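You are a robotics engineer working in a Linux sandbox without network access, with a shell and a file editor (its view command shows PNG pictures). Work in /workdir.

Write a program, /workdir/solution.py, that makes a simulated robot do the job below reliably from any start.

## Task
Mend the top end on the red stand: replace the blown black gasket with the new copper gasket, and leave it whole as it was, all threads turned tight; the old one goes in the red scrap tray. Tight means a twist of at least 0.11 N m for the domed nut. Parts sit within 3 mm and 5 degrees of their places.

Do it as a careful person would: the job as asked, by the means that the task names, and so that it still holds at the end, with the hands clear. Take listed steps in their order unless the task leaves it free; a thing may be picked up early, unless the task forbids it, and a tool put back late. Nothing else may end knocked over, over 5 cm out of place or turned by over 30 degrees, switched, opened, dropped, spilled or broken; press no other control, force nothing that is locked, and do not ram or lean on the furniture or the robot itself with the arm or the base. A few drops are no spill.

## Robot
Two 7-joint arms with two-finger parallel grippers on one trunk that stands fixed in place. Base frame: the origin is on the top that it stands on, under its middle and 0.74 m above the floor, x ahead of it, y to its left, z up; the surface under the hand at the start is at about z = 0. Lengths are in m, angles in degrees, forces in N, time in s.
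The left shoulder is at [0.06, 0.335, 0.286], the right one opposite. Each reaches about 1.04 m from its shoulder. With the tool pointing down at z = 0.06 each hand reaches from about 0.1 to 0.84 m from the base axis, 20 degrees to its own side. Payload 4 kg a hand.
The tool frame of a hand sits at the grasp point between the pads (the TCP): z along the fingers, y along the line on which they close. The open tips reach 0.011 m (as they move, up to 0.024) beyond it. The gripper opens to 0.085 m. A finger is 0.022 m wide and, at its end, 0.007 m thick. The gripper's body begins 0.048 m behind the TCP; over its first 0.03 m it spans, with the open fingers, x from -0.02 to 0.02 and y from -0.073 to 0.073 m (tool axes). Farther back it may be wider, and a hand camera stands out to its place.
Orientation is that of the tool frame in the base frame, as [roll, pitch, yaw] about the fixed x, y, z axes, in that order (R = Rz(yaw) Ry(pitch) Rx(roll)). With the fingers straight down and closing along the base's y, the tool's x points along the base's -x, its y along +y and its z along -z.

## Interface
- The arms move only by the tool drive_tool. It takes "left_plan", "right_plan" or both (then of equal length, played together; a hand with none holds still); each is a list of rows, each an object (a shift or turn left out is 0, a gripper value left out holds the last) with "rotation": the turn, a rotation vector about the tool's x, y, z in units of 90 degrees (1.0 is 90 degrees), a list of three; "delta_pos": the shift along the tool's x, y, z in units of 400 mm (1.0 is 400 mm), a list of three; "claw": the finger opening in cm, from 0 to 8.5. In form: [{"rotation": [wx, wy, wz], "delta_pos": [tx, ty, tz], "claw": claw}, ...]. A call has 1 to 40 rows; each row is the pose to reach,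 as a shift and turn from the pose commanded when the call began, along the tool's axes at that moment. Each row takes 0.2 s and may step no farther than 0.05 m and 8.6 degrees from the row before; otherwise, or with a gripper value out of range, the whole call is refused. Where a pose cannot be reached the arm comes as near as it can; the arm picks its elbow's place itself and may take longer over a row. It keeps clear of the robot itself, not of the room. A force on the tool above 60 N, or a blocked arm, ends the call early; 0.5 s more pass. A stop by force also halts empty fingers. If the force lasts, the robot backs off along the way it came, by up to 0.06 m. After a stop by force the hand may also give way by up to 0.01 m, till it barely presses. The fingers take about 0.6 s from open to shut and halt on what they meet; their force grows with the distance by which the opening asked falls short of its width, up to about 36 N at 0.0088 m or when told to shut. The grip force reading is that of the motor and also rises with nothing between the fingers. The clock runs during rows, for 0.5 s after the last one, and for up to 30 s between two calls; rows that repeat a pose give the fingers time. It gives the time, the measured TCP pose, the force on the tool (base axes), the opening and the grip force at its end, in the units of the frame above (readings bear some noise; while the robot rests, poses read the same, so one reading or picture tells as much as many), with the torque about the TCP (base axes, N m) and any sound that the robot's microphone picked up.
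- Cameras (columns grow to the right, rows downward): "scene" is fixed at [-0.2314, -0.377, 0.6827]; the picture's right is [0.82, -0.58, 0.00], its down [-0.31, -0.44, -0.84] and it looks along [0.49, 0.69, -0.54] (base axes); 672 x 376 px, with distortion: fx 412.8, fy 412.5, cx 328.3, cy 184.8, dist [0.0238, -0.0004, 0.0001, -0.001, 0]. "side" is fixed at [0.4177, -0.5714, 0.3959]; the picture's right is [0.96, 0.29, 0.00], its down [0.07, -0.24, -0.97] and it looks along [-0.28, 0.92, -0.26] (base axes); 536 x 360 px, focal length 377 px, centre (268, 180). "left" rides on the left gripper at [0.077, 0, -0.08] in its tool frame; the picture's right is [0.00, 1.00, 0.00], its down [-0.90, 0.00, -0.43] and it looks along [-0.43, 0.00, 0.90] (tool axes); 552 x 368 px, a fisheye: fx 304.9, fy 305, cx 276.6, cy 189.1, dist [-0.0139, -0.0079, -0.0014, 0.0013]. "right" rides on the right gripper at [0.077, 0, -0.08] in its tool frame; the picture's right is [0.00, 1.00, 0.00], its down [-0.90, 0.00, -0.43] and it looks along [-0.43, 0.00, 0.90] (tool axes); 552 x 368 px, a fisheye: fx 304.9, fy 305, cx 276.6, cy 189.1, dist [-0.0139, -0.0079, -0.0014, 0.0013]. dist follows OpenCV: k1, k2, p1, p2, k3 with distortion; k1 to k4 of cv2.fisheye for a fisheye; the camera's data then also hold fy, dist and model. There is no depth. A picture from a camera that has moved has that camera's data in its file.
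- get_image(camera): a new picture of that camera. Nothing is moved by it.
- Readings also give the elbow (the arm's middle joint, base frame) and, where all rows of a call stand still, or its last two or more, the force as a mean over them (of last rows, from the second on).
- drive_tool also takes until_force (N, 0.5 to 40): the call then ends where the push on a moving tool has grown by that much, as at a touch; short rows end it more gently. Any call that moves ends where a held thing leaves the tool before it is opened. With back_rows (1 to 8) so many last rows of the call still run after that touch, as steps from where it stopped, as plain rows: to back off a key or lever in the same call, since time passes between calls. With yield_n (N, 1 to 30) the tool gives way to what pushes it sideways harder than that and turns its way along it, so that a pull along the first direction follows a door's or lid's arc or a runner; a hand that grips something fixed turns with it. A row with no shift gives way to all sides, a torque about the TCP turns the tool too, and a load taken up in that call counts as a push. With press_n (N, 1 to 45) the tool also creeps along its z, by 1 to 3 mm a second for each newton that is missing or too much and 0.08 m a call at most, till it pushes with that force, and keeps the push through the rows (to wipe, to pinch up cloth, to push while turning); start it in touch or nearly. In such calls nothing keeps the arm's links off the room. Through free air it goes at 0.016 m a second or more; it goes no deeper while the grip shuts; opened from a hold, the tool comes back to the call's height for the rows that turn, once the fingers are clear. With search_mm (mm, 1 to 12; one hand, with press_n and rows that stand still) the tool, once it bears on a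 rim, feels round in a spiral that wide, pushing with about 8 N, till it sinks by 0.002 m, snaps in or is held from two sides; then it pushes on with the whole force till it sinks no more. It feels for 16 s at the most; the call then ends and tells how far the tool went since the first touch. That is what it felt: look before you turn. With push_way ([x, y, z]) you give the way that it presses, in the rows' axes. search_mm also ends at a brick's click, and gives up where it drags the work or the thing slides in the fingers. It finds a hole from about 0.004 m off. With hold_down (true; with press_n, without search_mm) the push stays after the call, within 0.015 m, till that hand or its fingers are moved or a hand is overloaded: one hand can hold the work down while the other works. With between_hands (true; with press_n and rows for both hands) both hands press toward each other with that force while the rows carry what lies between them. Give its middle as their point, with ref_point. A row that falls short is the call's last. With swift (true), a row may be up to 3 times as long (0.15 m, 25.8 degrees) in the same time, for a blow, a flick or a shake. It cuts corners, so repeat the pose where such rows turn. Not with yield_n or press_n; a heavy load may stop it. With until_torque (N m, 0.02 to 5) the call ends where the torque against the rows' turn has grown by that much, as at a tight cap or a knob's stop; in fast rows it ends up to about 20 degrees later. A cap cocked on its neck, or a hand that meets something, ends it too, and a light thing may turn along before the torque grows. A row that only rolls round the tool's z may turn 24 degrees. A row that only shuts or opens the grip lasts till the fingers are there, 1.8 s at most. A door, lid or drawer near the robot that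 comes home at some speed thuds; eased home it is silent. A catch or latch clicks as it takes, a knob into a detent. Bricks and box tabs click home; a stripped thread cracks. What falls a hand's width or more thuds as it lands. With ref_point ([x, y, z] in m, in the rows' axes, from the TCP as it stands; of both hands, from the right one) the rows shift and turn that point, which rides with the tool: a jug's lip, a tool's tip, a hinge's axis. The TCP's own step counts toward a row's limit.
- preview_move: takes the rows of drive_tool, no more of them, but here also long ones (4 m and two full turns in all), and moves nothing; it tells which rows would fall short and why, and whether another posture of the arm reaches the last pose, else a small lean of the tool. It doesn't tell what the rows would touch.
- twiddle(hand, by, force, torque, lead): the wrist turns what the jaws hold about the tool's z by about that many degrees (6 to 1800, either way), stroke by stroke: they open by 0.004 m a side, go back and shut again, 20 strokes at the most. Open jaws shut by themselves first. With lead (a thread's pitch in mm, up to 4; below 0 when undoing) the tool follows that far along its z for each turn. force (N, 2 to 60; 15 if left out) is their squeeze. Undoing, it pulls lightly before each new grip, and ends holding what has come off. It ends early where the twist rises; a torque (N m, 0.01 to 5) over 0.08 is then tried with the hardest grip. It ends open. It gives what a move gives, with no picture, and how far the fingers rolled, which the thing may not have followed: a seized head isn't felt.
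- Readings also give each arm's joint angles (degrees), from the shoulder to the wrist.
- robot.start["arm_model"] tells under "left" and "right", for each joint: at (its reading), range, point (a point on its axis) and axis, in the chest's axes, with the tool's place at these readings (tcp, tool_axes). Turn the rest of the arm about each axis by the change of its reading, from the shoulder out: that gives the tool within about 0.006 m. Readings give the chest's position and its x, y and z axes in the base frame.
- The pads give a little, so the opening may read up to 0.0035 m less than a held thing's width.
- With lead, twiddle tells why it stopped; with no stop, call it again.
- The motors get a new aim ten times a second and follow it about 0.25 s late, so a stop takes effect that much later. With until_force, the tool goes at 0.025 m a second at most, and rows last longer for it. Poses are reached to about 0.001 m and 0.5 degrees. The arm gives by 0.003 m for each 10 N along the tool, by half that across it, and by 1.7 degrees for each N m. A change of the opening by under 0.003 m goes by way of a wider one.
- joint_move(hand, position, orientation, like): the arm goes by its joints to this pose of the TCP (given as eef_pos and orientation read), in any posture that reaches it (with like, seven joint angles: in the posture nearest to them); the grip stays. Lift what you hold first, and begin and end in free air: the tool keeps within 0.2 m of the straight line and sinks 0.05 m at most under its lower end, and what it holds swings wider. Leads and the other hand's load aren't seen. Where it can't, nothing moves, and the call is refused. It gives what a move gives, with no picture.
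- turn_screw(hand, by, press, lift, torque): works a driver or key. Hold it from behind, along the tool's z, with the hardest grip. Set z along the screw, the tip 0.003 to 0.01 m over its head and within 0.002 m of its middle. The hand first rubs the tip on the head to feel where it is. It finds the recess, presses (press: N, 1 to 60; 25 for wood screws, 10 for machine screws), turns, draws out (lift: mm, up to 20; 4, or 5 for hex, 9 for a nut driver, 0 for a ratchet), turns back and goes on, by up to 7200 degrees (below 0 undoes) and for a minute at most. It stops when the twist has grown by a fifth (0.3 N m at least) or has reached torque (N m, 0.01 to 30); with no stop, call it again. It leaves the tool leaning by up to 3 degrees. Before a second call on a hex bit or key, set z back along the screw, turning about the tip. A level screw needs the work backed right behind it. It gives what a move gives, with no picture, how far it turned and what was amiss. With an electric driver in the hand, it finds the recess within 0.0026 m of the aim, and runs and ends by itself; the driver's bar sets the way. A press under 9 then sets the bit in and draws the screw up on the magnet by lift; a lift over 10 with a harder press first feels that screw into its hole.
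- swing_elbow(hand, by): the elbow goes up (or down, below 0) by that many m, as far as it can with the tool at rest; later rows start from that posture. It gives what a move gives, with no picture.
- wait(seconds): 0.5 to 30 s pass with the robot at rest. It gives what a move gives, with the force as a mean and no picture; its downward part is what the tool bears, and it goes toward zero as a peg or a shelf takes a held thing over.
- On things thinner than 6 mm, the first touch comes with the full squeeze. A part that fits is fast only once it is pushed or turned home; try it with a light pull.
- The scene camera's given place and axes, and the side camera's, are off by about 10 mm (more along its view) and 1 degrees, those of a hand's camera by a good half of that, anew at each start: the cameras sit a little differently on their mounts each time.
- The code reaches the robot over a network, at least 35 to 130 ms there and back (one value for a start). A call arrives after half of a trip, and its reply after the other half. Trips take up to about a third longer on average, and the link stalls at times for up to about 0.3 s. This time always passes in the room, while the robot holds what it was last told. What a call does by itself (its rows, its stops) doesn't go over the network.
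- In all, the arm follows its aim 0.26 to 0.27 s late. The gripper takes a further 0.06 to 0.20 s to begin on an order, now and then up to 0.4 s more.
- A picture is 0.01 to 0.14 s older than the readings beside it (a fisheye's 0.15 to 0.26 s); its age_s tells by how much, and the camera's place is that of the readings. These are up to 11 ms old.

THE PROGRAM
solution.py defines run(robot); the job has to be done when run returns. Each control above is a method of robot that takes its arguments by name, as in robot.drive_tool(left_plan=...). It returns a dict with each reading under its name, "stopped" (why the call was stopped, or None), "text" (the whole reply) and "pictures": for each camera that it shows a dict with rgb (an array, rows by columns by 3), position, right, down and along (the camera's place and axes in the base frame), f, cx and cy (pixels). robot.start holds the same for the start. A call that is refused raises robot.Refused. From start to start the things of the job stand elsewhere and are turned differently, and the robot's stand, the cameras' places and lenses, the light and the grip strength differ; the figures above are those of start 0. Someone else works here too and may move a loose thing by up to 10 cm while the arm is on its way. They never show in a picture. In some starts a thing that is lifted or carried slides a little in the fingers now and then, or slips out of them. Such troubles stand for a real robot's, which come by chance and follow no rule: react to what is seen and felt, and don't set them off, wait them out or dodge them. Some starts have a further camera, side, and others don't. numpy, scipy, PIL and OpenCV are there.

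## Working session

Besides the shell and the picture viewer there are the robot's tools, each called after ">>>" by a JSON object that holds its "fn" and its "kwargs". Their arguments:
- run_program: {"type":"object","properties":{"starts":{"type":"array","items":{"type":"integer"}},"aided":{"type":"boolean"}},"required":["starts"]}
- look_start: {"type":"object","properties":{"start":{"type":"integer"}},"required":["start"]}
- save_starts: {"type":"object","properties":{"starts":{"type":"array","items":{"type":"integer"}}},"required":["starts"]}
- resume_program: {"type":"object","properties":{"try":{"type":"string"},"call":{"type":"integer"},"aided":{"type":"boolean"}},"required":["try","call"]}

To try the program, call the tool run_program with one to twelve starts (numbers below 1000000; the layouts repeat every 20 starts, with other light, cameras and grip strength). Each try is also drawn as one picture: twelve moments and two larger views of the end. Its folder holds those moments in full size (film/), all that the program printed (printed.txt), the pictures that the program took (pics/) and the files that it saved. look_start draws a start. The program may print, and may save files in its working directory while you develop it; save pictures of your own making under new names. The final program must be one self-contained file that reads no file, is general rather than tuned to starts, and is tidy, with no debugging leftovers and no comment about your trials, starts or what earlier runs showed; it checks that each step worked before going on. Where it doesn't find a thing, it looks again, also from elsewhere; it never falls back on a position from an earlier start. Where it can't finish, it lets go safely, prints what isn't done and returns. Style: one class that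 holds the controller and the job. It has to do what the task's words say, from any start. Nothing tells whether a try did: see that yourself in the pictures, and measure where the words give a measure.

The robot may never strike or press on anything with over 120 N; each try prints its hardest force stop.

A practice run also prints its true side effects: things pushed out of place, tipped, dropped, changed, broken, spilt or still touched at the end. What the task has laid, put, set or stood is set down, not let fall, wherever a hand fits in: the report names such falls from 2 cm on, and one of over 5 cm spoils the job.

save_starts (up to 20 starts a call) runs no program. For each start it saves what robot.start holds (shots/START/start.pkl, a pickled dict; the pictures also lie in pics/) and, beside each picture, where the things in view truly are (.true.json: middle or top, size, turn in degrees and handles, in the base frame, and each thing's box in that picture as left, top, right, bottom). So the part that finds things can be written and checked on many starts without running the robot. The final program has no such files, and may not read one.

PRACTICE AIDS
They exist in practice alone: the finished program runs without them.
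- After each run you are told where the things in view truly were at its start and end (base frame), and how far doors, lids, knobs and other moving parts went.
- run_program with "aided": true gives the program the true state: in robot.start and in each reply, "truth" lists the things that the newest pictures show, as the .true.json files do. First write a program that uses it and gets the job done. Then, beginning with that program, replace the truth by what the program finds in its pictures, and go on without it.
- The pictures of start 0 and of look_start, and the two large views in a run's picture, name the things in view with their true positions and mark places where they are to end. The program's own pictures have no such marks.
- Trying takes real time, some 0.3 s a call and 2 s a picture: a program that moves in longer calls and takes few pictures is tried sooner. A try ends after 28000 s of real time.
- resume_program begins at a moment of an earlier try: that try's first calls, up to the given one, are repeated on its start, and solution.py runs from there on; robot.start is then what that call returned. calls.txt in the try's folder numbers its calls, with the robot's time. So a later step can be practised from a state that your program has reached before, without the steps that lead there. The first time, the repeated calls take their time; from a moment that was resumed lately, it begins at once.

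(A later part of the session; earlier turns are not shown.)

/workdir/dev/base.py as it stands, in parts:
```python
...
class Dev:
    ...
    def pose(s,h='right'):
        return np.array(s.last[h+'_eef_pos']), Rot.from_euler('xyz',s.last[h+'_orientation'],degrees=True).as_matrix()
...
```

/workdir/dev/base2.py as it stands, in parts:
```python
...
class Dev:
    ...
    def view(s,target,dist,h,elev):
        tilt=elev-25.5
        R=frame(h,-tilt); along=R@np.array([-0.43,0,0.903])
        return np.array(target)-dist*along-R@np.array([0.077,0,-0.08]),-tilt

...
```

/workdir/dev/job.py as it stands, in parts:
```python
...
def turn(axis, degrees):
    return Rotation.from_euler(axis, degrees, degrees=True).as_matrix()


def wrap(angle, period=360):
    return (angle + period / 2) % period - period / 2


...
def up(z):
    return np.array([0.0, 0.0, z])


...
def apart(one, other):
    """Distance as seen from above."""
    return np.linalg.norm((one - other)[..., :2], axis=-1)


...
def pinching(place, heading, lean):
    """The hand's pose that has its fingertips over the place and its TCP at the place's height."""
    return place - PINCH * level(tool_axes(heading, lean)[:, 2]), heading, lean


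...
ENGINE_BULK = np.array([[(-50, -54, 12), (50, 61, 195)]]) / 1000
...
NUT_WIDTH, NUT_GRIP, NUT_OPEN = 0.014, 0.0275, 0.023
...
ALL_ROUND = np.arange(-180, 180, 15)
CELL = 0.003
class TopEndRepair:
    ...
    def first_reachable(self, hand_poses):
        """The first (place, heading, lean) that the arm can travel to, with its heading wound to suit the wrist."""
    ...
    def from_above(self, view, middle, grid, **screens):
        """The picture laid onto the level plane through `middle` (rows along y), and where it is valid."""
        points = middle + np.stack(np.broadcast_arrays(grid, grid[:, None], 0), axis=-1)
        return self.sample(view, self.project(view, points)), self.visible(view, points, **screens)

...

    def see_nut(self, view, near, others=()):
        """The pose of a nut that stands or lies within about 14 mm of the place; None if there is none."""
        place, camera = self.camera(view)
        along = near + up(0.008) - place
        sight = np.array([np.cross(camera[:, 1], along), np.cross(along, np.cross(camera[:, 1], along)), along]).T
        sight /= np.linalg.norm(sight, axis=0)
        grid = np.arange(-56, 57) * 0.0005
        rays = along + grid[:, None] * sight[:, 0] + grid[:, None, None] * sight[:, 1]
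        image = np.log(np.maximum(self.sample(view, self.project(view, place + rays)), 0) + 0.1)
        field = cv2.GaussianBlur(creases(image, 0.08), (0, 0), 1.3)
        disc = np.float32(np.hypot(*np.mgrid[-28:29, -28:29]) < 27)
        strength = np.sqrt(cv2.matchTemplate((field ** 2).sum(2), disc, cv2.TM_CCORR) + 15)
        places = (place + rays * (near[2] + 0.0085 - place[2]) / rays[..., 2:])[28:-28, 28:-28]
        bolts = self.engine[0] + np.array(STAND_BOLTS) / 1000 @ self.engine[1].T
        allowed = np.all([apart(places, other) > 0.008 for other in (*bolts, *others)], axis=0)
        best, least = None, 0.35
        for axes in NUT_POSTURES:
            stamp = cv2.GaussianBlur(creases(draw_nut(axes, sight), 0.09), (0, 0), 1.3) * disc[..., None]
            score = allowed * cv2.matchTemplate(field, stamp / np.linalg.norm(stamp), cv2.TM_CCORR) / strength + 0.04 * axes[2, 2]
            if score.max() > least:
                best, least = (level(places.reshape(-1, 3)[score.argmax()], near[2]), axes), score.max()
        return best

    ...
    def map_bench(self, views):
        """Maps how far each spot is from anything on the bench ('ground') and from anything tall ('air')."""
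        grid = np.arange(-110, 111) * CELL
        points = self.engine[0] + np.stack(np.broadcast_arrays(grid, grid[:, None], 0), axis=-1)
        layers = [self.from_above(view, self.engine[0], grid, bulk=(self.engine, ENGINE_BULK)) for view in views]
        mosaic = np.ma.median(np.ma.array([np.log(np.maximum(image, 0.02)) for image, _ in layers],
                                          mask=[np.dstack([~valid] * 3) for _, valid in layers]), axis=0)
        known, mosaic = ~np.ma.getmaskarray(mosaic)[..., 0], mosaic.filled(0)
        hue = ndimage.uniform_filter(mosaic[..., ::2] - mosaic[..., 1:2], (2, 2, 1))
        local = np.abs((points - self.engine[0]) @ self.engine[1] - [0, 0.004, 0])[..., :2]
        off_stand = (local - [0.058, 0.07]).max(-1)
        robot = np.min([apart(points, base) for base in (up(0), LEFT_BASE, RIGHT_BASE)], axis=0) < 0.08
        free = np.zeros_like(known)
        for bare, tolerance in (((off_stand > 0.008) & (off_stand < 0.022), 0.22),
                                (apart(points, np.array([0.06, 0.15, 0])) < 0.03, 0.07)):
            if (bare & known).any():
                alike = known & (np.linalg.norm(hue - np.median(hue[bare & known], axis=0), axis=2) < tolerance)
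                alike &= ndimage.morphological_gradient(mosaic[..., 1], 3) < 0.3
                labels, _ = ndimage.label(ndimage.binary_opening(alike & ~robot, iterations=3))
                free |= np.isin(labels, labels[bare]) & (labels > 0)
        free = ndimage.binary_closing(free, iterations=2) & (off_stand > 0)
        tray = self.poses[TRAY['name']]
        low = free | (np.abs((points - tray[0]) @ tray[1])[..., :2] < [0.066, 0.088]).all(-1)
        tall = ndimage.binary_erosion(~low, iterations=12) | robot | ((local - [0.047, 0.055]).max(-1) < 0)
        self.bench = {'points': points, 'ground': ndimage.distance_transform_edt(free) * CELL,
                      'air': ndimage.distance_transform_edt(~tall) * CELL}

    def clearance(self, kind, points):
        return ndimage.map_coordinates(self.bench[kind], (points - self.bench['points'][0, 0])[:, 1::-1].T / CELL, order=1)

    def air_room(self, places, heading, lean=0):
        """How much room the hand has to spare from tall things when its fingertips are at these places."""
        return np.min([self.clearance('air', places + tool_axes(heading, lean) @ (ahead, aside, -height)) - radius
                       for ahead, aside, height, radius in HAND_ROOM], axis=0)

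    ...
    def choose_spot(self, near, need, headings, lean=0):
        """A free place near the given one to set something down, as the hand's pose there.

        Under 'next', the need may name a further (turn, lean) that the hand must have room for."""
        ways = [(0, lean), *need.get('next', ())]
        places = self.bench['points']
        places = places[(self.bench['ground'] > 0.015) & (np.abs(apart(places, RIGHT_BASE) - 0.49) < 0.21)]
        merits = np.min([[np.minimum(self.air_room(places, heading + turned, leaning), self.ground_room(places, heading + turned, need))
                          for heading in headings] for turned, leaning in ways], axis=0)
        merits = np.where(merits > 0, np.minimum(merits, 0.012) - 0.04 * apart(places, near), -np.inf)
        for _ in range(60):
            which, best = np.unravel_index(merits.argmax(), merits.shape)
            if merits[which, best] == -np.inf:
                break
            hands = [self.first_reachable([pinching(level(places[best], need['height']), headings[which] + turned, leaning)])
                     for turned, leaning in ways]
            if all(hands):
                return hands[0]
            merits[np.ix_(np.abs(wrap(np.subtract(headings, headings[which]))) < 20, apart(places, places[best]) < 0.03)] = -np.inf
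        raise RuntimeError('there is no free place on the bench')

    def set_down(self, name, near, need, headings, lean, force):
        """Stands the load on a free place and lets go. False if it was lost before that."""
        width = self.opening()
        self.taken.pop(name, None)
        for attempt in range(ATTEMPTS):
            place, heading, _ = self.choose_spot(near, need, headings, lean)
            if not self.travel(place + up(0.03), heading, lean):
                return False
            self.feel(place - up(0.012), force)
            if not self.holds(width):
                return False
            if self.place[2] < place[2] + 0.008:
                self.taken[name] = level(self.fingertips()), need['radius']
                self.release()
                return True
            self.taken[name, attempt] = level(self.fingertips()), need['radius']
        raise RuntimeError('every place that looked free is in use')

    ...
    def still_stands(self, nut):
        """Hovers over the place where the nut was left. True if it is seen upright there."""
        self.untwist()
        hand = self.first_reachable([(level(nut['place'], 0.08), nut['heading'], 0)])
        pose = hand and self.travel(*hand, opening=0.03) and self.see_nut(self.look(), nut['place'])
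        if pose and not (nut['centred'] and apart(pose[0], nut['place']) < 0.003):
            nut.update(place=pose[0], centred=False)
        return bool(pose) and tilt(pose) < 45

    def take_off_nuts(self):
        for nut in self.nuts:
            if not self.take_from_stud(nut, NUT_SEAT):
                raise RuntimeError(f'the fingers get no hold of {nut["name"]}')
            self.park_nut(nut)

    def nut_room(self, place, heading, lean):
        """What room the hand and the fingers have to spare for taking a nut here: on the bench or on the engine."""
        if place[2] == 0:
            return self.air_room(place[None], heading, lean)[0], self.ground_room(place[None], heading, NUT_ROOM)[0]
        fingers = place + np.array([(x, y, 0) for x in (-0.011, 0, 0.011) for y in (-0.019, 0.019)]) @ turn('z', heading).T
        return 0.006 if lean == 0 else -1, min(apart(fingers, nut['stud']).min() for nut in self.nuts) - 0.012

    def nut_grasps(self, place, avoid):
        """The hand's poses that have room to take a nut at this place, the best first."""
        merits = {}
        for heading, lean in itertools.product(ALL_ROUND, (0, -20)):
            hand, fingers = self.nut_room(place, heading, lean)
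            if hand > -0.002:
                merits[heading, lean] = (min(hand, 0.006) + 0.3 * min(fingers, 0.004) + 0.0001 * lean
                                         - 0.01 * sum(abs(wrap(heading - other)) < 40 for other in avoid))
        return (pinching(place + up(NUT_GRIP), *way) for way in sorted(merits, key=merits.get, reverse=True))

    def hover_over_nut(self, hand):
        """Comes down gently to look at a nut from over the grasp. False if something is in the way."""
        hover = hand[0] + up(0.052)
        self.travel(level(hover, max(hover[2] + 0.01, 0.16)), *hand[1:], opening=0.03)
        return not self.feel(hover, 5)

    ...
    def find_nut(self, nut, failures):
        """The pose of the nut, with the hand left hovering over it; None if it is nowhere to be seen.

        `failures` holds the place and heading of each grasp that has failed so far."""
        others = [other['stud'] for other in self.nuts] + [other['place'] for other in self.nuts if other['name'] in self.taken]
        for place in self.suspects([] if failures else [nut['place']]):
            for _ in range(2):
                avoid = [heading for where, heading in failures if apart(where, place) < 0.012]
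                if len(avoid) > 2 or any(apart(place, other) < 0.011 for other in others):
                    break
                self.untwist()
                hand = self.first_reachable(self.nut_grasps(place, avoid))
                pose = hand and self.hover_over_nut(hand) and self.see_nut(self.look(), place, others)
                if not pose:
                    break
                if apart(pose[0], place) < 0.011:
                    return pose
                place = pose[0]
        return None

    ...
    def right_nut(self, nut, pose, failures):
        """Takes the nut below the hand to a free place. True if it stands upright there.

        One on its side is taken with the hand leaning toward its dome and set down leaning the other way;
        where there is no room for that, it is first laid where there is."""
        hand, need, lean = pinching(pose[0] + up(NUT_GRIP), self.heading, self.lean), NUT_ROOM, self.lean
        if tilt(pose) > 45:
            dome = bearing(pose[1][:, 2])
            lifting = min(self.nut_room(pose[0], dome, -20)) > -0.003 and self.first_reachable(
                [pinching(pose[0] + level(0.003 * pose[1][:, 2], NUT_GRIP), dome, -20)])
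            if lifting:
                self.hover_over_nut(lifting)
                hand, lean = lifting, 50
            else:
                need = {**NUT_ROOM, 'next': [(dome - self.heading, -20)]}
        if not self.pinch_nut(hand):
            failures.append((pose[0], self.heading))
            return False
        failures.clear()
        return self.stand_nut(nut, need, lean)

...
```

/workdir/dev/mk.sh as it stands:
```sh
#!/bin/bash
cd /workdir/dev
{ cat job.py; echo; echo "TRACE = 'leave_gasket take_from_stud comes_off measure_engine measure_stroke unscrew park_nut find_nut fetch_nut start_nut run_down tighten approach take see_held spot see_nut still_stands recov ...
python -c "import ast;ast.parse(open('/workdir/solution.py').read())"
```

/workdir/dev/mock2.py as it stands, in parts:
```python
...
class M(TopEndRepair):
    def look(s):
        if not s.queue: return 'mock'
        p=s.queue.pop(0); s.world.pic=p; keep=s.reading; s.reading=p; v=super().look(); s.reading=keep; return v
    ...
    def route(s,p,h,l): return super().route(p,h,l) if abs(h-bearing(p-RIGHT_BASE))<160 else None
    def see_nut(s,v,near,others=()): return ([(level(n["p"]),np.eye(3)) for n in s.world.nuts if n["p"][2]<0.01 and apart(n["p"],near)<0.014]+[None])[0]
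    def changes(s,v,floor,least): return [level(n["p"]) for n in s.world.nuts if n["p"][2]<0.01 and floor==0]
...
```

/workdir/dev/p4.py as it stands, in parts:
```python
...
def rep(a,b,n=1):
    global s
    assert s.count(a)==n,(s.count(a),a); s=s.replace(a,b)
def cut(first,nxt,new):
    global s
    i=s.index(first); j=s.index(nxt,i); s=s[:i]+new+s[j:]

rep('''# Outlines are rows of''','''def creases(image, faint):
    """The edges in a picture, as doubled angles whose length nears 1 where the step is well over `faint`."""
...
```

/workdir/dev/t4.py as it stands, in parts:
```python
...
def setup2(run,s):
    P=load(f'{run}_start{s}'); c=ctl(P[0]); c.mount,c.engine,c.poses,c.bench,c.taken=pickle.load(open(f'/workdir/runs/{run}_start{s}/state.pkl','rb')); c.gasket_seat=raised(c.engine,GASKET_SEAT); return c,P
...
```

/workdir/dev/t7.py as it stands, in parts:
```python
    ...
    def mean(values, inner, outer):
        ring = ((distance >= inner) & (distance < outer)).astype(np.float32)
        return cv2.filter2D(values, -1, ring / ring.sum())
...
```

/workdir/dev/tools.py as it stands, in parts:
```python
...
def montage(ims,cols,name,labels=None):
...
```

View /workdir/pics/a.png

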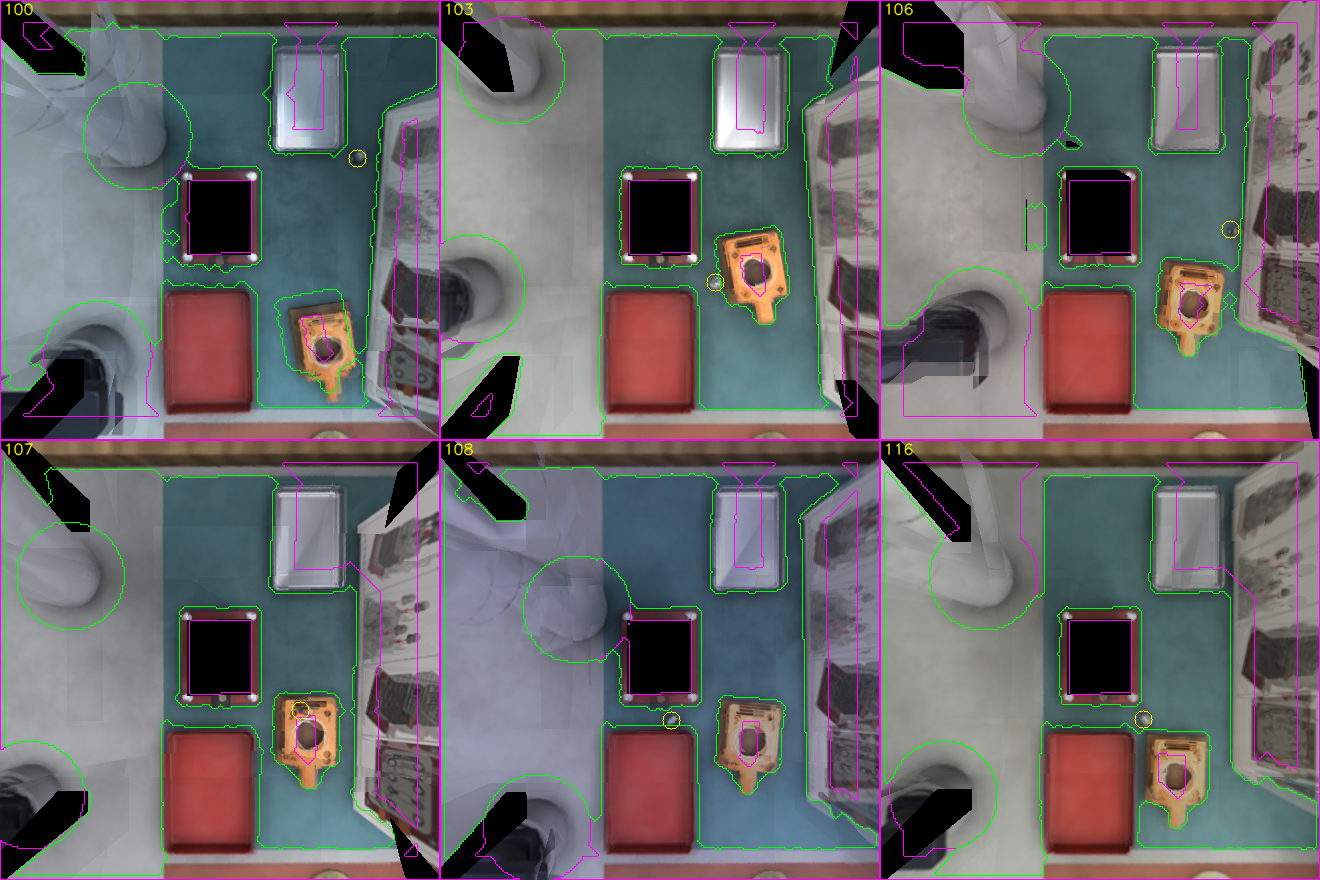

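```bash
cd /workdir/dev; cat > p9.py <<'EOF'
exec(open('p4.py').read().split("rep('''# Outlines")[0])
rep('''        tall = ndimage.binary_erosion(~low, iterations=12) | robot | ((local - [0.047, 0.055]).max(-1) < 0)
''','''        wide = ndimage.distance_transform_edt(~low) * CELL > 0.066
        tall = (ndimage.distance_transform_edt(~wide) * CELL < 0.033) | robot | ((local - [0.047, 0.055]).max(-1) < 0)
''')
rep('''"""Maps how far each spot is from anything on the bench ('ground') and from anything tall ('air')."""''',
    '''"""Maps how far each spot is from anything on the bench ('ground') and from what is so big that it may be tall ('air')."""''')
rep("ways = [(0, lean), *need.get('next', ())]","ways = list(dict.fromkeys([(0, lean), (0, 0), *need.get('next', ())]))")
rep('''        Under 'next', the need may name a further (turn, lean) that the hand must have room for."""''',
    '''        The hand must also have room there when upright, and for any (turn, lean) that the need names under 'next'."""''')
rep("if self.place[2] < place[2] + 0.008:","if self.place[2] < place[2] + 0.011:")
rep("def see_nut(self, view, near, others=()):","def see_nut(self, view, near, least, others=()):")
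rep("best, least = None, 0.35\n        for axes in NUT","best = None\n        for axes in NUT")
rep("self.see_nut(self.look(), nut['place'])","self.see_nut(self.look(), nut['place'], 0.33)")
rep("self.see_nut(self.look(), place, others)","self.see_nut(self.look(), place, 0.4, others)")
cut("    def nut_room(self","    def hover_over_nut",'''    def nut_room(self, place, heading, lean):
        """What room the hand and the open fingers have to spare for taking a nut here, on the bench or on the engine."""
        corners = place + np.array([(x, y, 0) for x in (-0.011, 0, 0.011) for y in (-0.021, 0.021)]) @ turn('z', heading).T
        if place[2] == 0:
            hand, fingers = self.air_room(place[None], heading, lean)[0], self.clearance('ground', corners)
        else:
            hand, fingers = 1 if lean == 0 else -1, np.min([apart(corners, nut['stud']) for nut in self.nuts], axis=0) - 0.011
        for middle, size in self.taken.values():
            fingers = np.minimum(fingers, apart(corners, middle) - size) if size < 0.02 else fingers
        return min(hand, 0.006), np.clip(fingers, 0, 0.006).mean()

    def nut_grasps(self, place, avoid):
        """The hand's poses that have room to take a nut at this place, the best first."""
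        merits = {}
        for heading, lean in itertools.product(ALL_ROUND, (0, -20)):
            hand, fingers = self.nut_room(place, heading, lean)
            if hand > -0.002:
                merits[heading, lean] = (hand + 4 * fingers + 0.0001 * lean
                                         - 0.01 * sum(abs(wrap(heading - other, 180)) < 25 for other in avoid))
        return (pinching(place + up(NUT_GRIP), *way) for way in sorted(merits, key=merits.get, reverse=True))

''')
rep('''            lifting = min(self.nut_room(pose[0], dome, -20)) > -0.003 and self.first_reachable(
''','''            room, fingers = self.nut_room(pose[0], dome, -20)
            lifting = room > -0.002 and fingers > 0.0055 and not failures and self.first_reachable(
''')
rep('''        for middle, size in self.taken.values():
            fingers = np.minimum(fingers, apart(corners, middle) - size) if size < 0.02 else fingers
''','''        for nut in self.nuts:
            if nut['name'] in self.taken:
                fingers = np.minimum(fingers, apart(corners, nut['place']) - 0.009)
''')
open('job.py','w').write(s)
EOF
python p9.py; sed -i 's/def see_nut(s,v,near,others=())/def see_nut(s,v,near,least,others=())/' mock2.py
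cat > t25.py <<'EOF'
from t4 import *
ims=[];lab=[]
for s,n in ((100,(0.391,0.297)),(103,(0.369,0.011)),(106,(0.381,0.141)),(107,(0.406,0.128)),(108,(0.203,0.163)),(116,(0.302,0.116))):
    c,P=setup2('021',s); V=[view(c,p) for p in P if p['tag'].startswith(('survey','measure_engine'))]; c.map_bench(V); c.nuts=[]
    grid=np.linspace(-0.33,0.33,330)
    L=[c.from_above(v,c.engine[0],grid,bulk=(c.engine,ENGINE_BULK)) for v in V]
    m=np.ma.median(np.ma.array([i for i,_ in L],mask=[np.dstack([~k]*3) for _,k in L]),axis=0).filled(0)
    im=np.ascontiguousarray((m*120).clip(0,255).astype(np.uint8))
    for kind,col in (('air',(255,0,255)),('ground',(0,255,0))):
        k=cv2.resize((c.bench[kind]>0).astype(np.uint8),(330,330),interpolation=cv2.INTER_NEAREST)
        cv2.drawContours(im,cv2.findContours(k,cv2.RETR_LIST,cv2.CHAIN_APPROX_NONE)[0],-1,col,1)
    ims.append(im[::-1]); lab.append(s); print(s,[(int(h),l) for _,h,l in c.nut_grasps(np.array([*n,0]),[])][:8])
montage(ims,3,'a',lab)
EOF
python t25.py
```

```text
100 [(-180, 0), (-135, 0), (135, 0), (150, 0), (165, 0), (-150, 0), (-165, 0), (-180, -20)]
103 [(0, 0), (-15, 0), (0, -20), (30, -20), (-15, -20), (15, -20), (-30, 0), (-105, 0)]
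106 [(-180, 0), (-165, 0), (165, 0), (-150, -20), (150, -20), (150, 0), (135, -20), (-135, -20)]
107 [(-150, 0), (-30, 0), (30, 0), (15, 0), (-15, 0), (-135, 0), (-45, 0), (45, 0)]
108 [(-75, -20), (-90, -20), (-105, -20), (-60, -20), (-120, -20), (-45, -20)]
116 [(-90, -20), (-60, -20), (-105, -20), (-75, -20), (-45, -20), (-30, -20), (-120, -20), (-15, -20)]
```

View /workdir/pics/a.png

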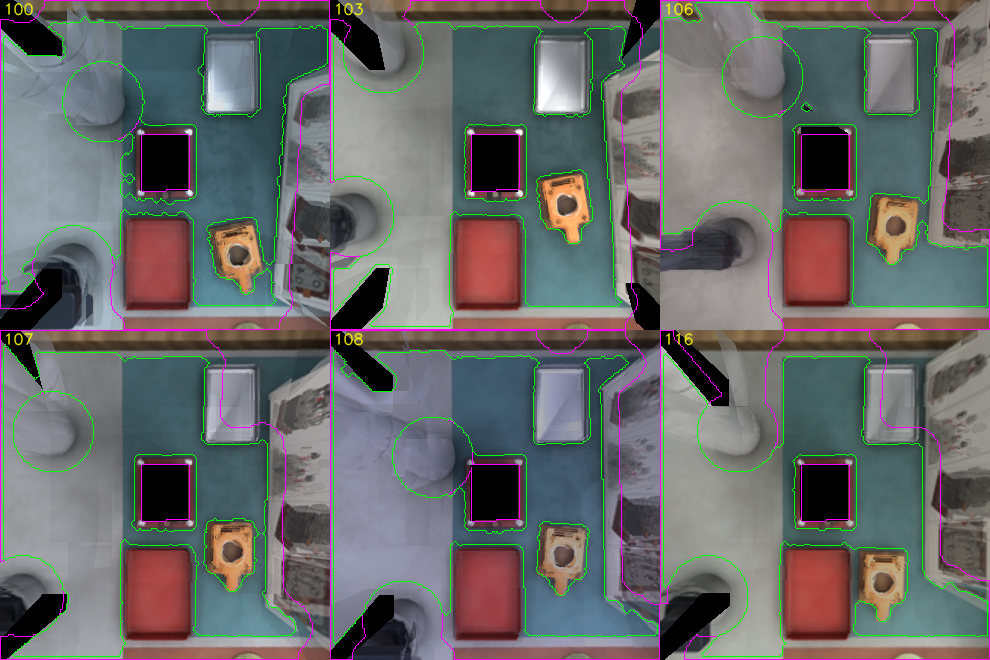

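```bash
cd /workdir/dev; python - <<'EOF'
exec(open('p4.py').read().split("rep('''# Outlines")[0])
rep("wide = ndimage.distance_transform_edt(~low) * CELL > 0.066","wide = ndimage.distance_transform_edt(np.pad(~low, 1, constant_values=True))[1:-1, 1:-1] * CELL > 0.066")
rep("np.pad(~low, 1, constant_values=True))[1:-1, 1:-1]","~low)")
rep('''        wide = ndimage.distance_transform_edt(~low) * CELL > 0.066
        tall = (ndimage.distance_transform_edt(~wide) * CELL < 0.033) | robot | ((local - [0.047, 0.055]).max(-1) < 0)
''','''        wide = ndimage.distance_transform_edt(np.pad(~low, 12, constant_values=True)) * CELL > 0.066
        tall = ndimage.distance_transform_edt(~wide)[12:-12, 12:-12] * CELL < 0.033
        tall |= robot | ((local - [0.047, 0.055]).max(-1) < 0)
''')
open('job.py','w').write(s)
EOF
python mock2.py 1 17,900 2>&1 | cut -c1-120 | grep -v "is tight"; ./mk.sh right_nut stand_nut
```

```text
The top end is mended.
1 855 270 300 [('nut drop', np.float64(0.0)), ('nut drop', np.float64(0.0)), ('nut drop', np.float64(0.0)), ('nut drop',
The top end is mended.
17 857 271 300 [('nut drop', np.float64(0.0)), ('nut drop', np.float64(0.0)), ('nut drop', np.float64(0.0)), ('nut drop'
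```

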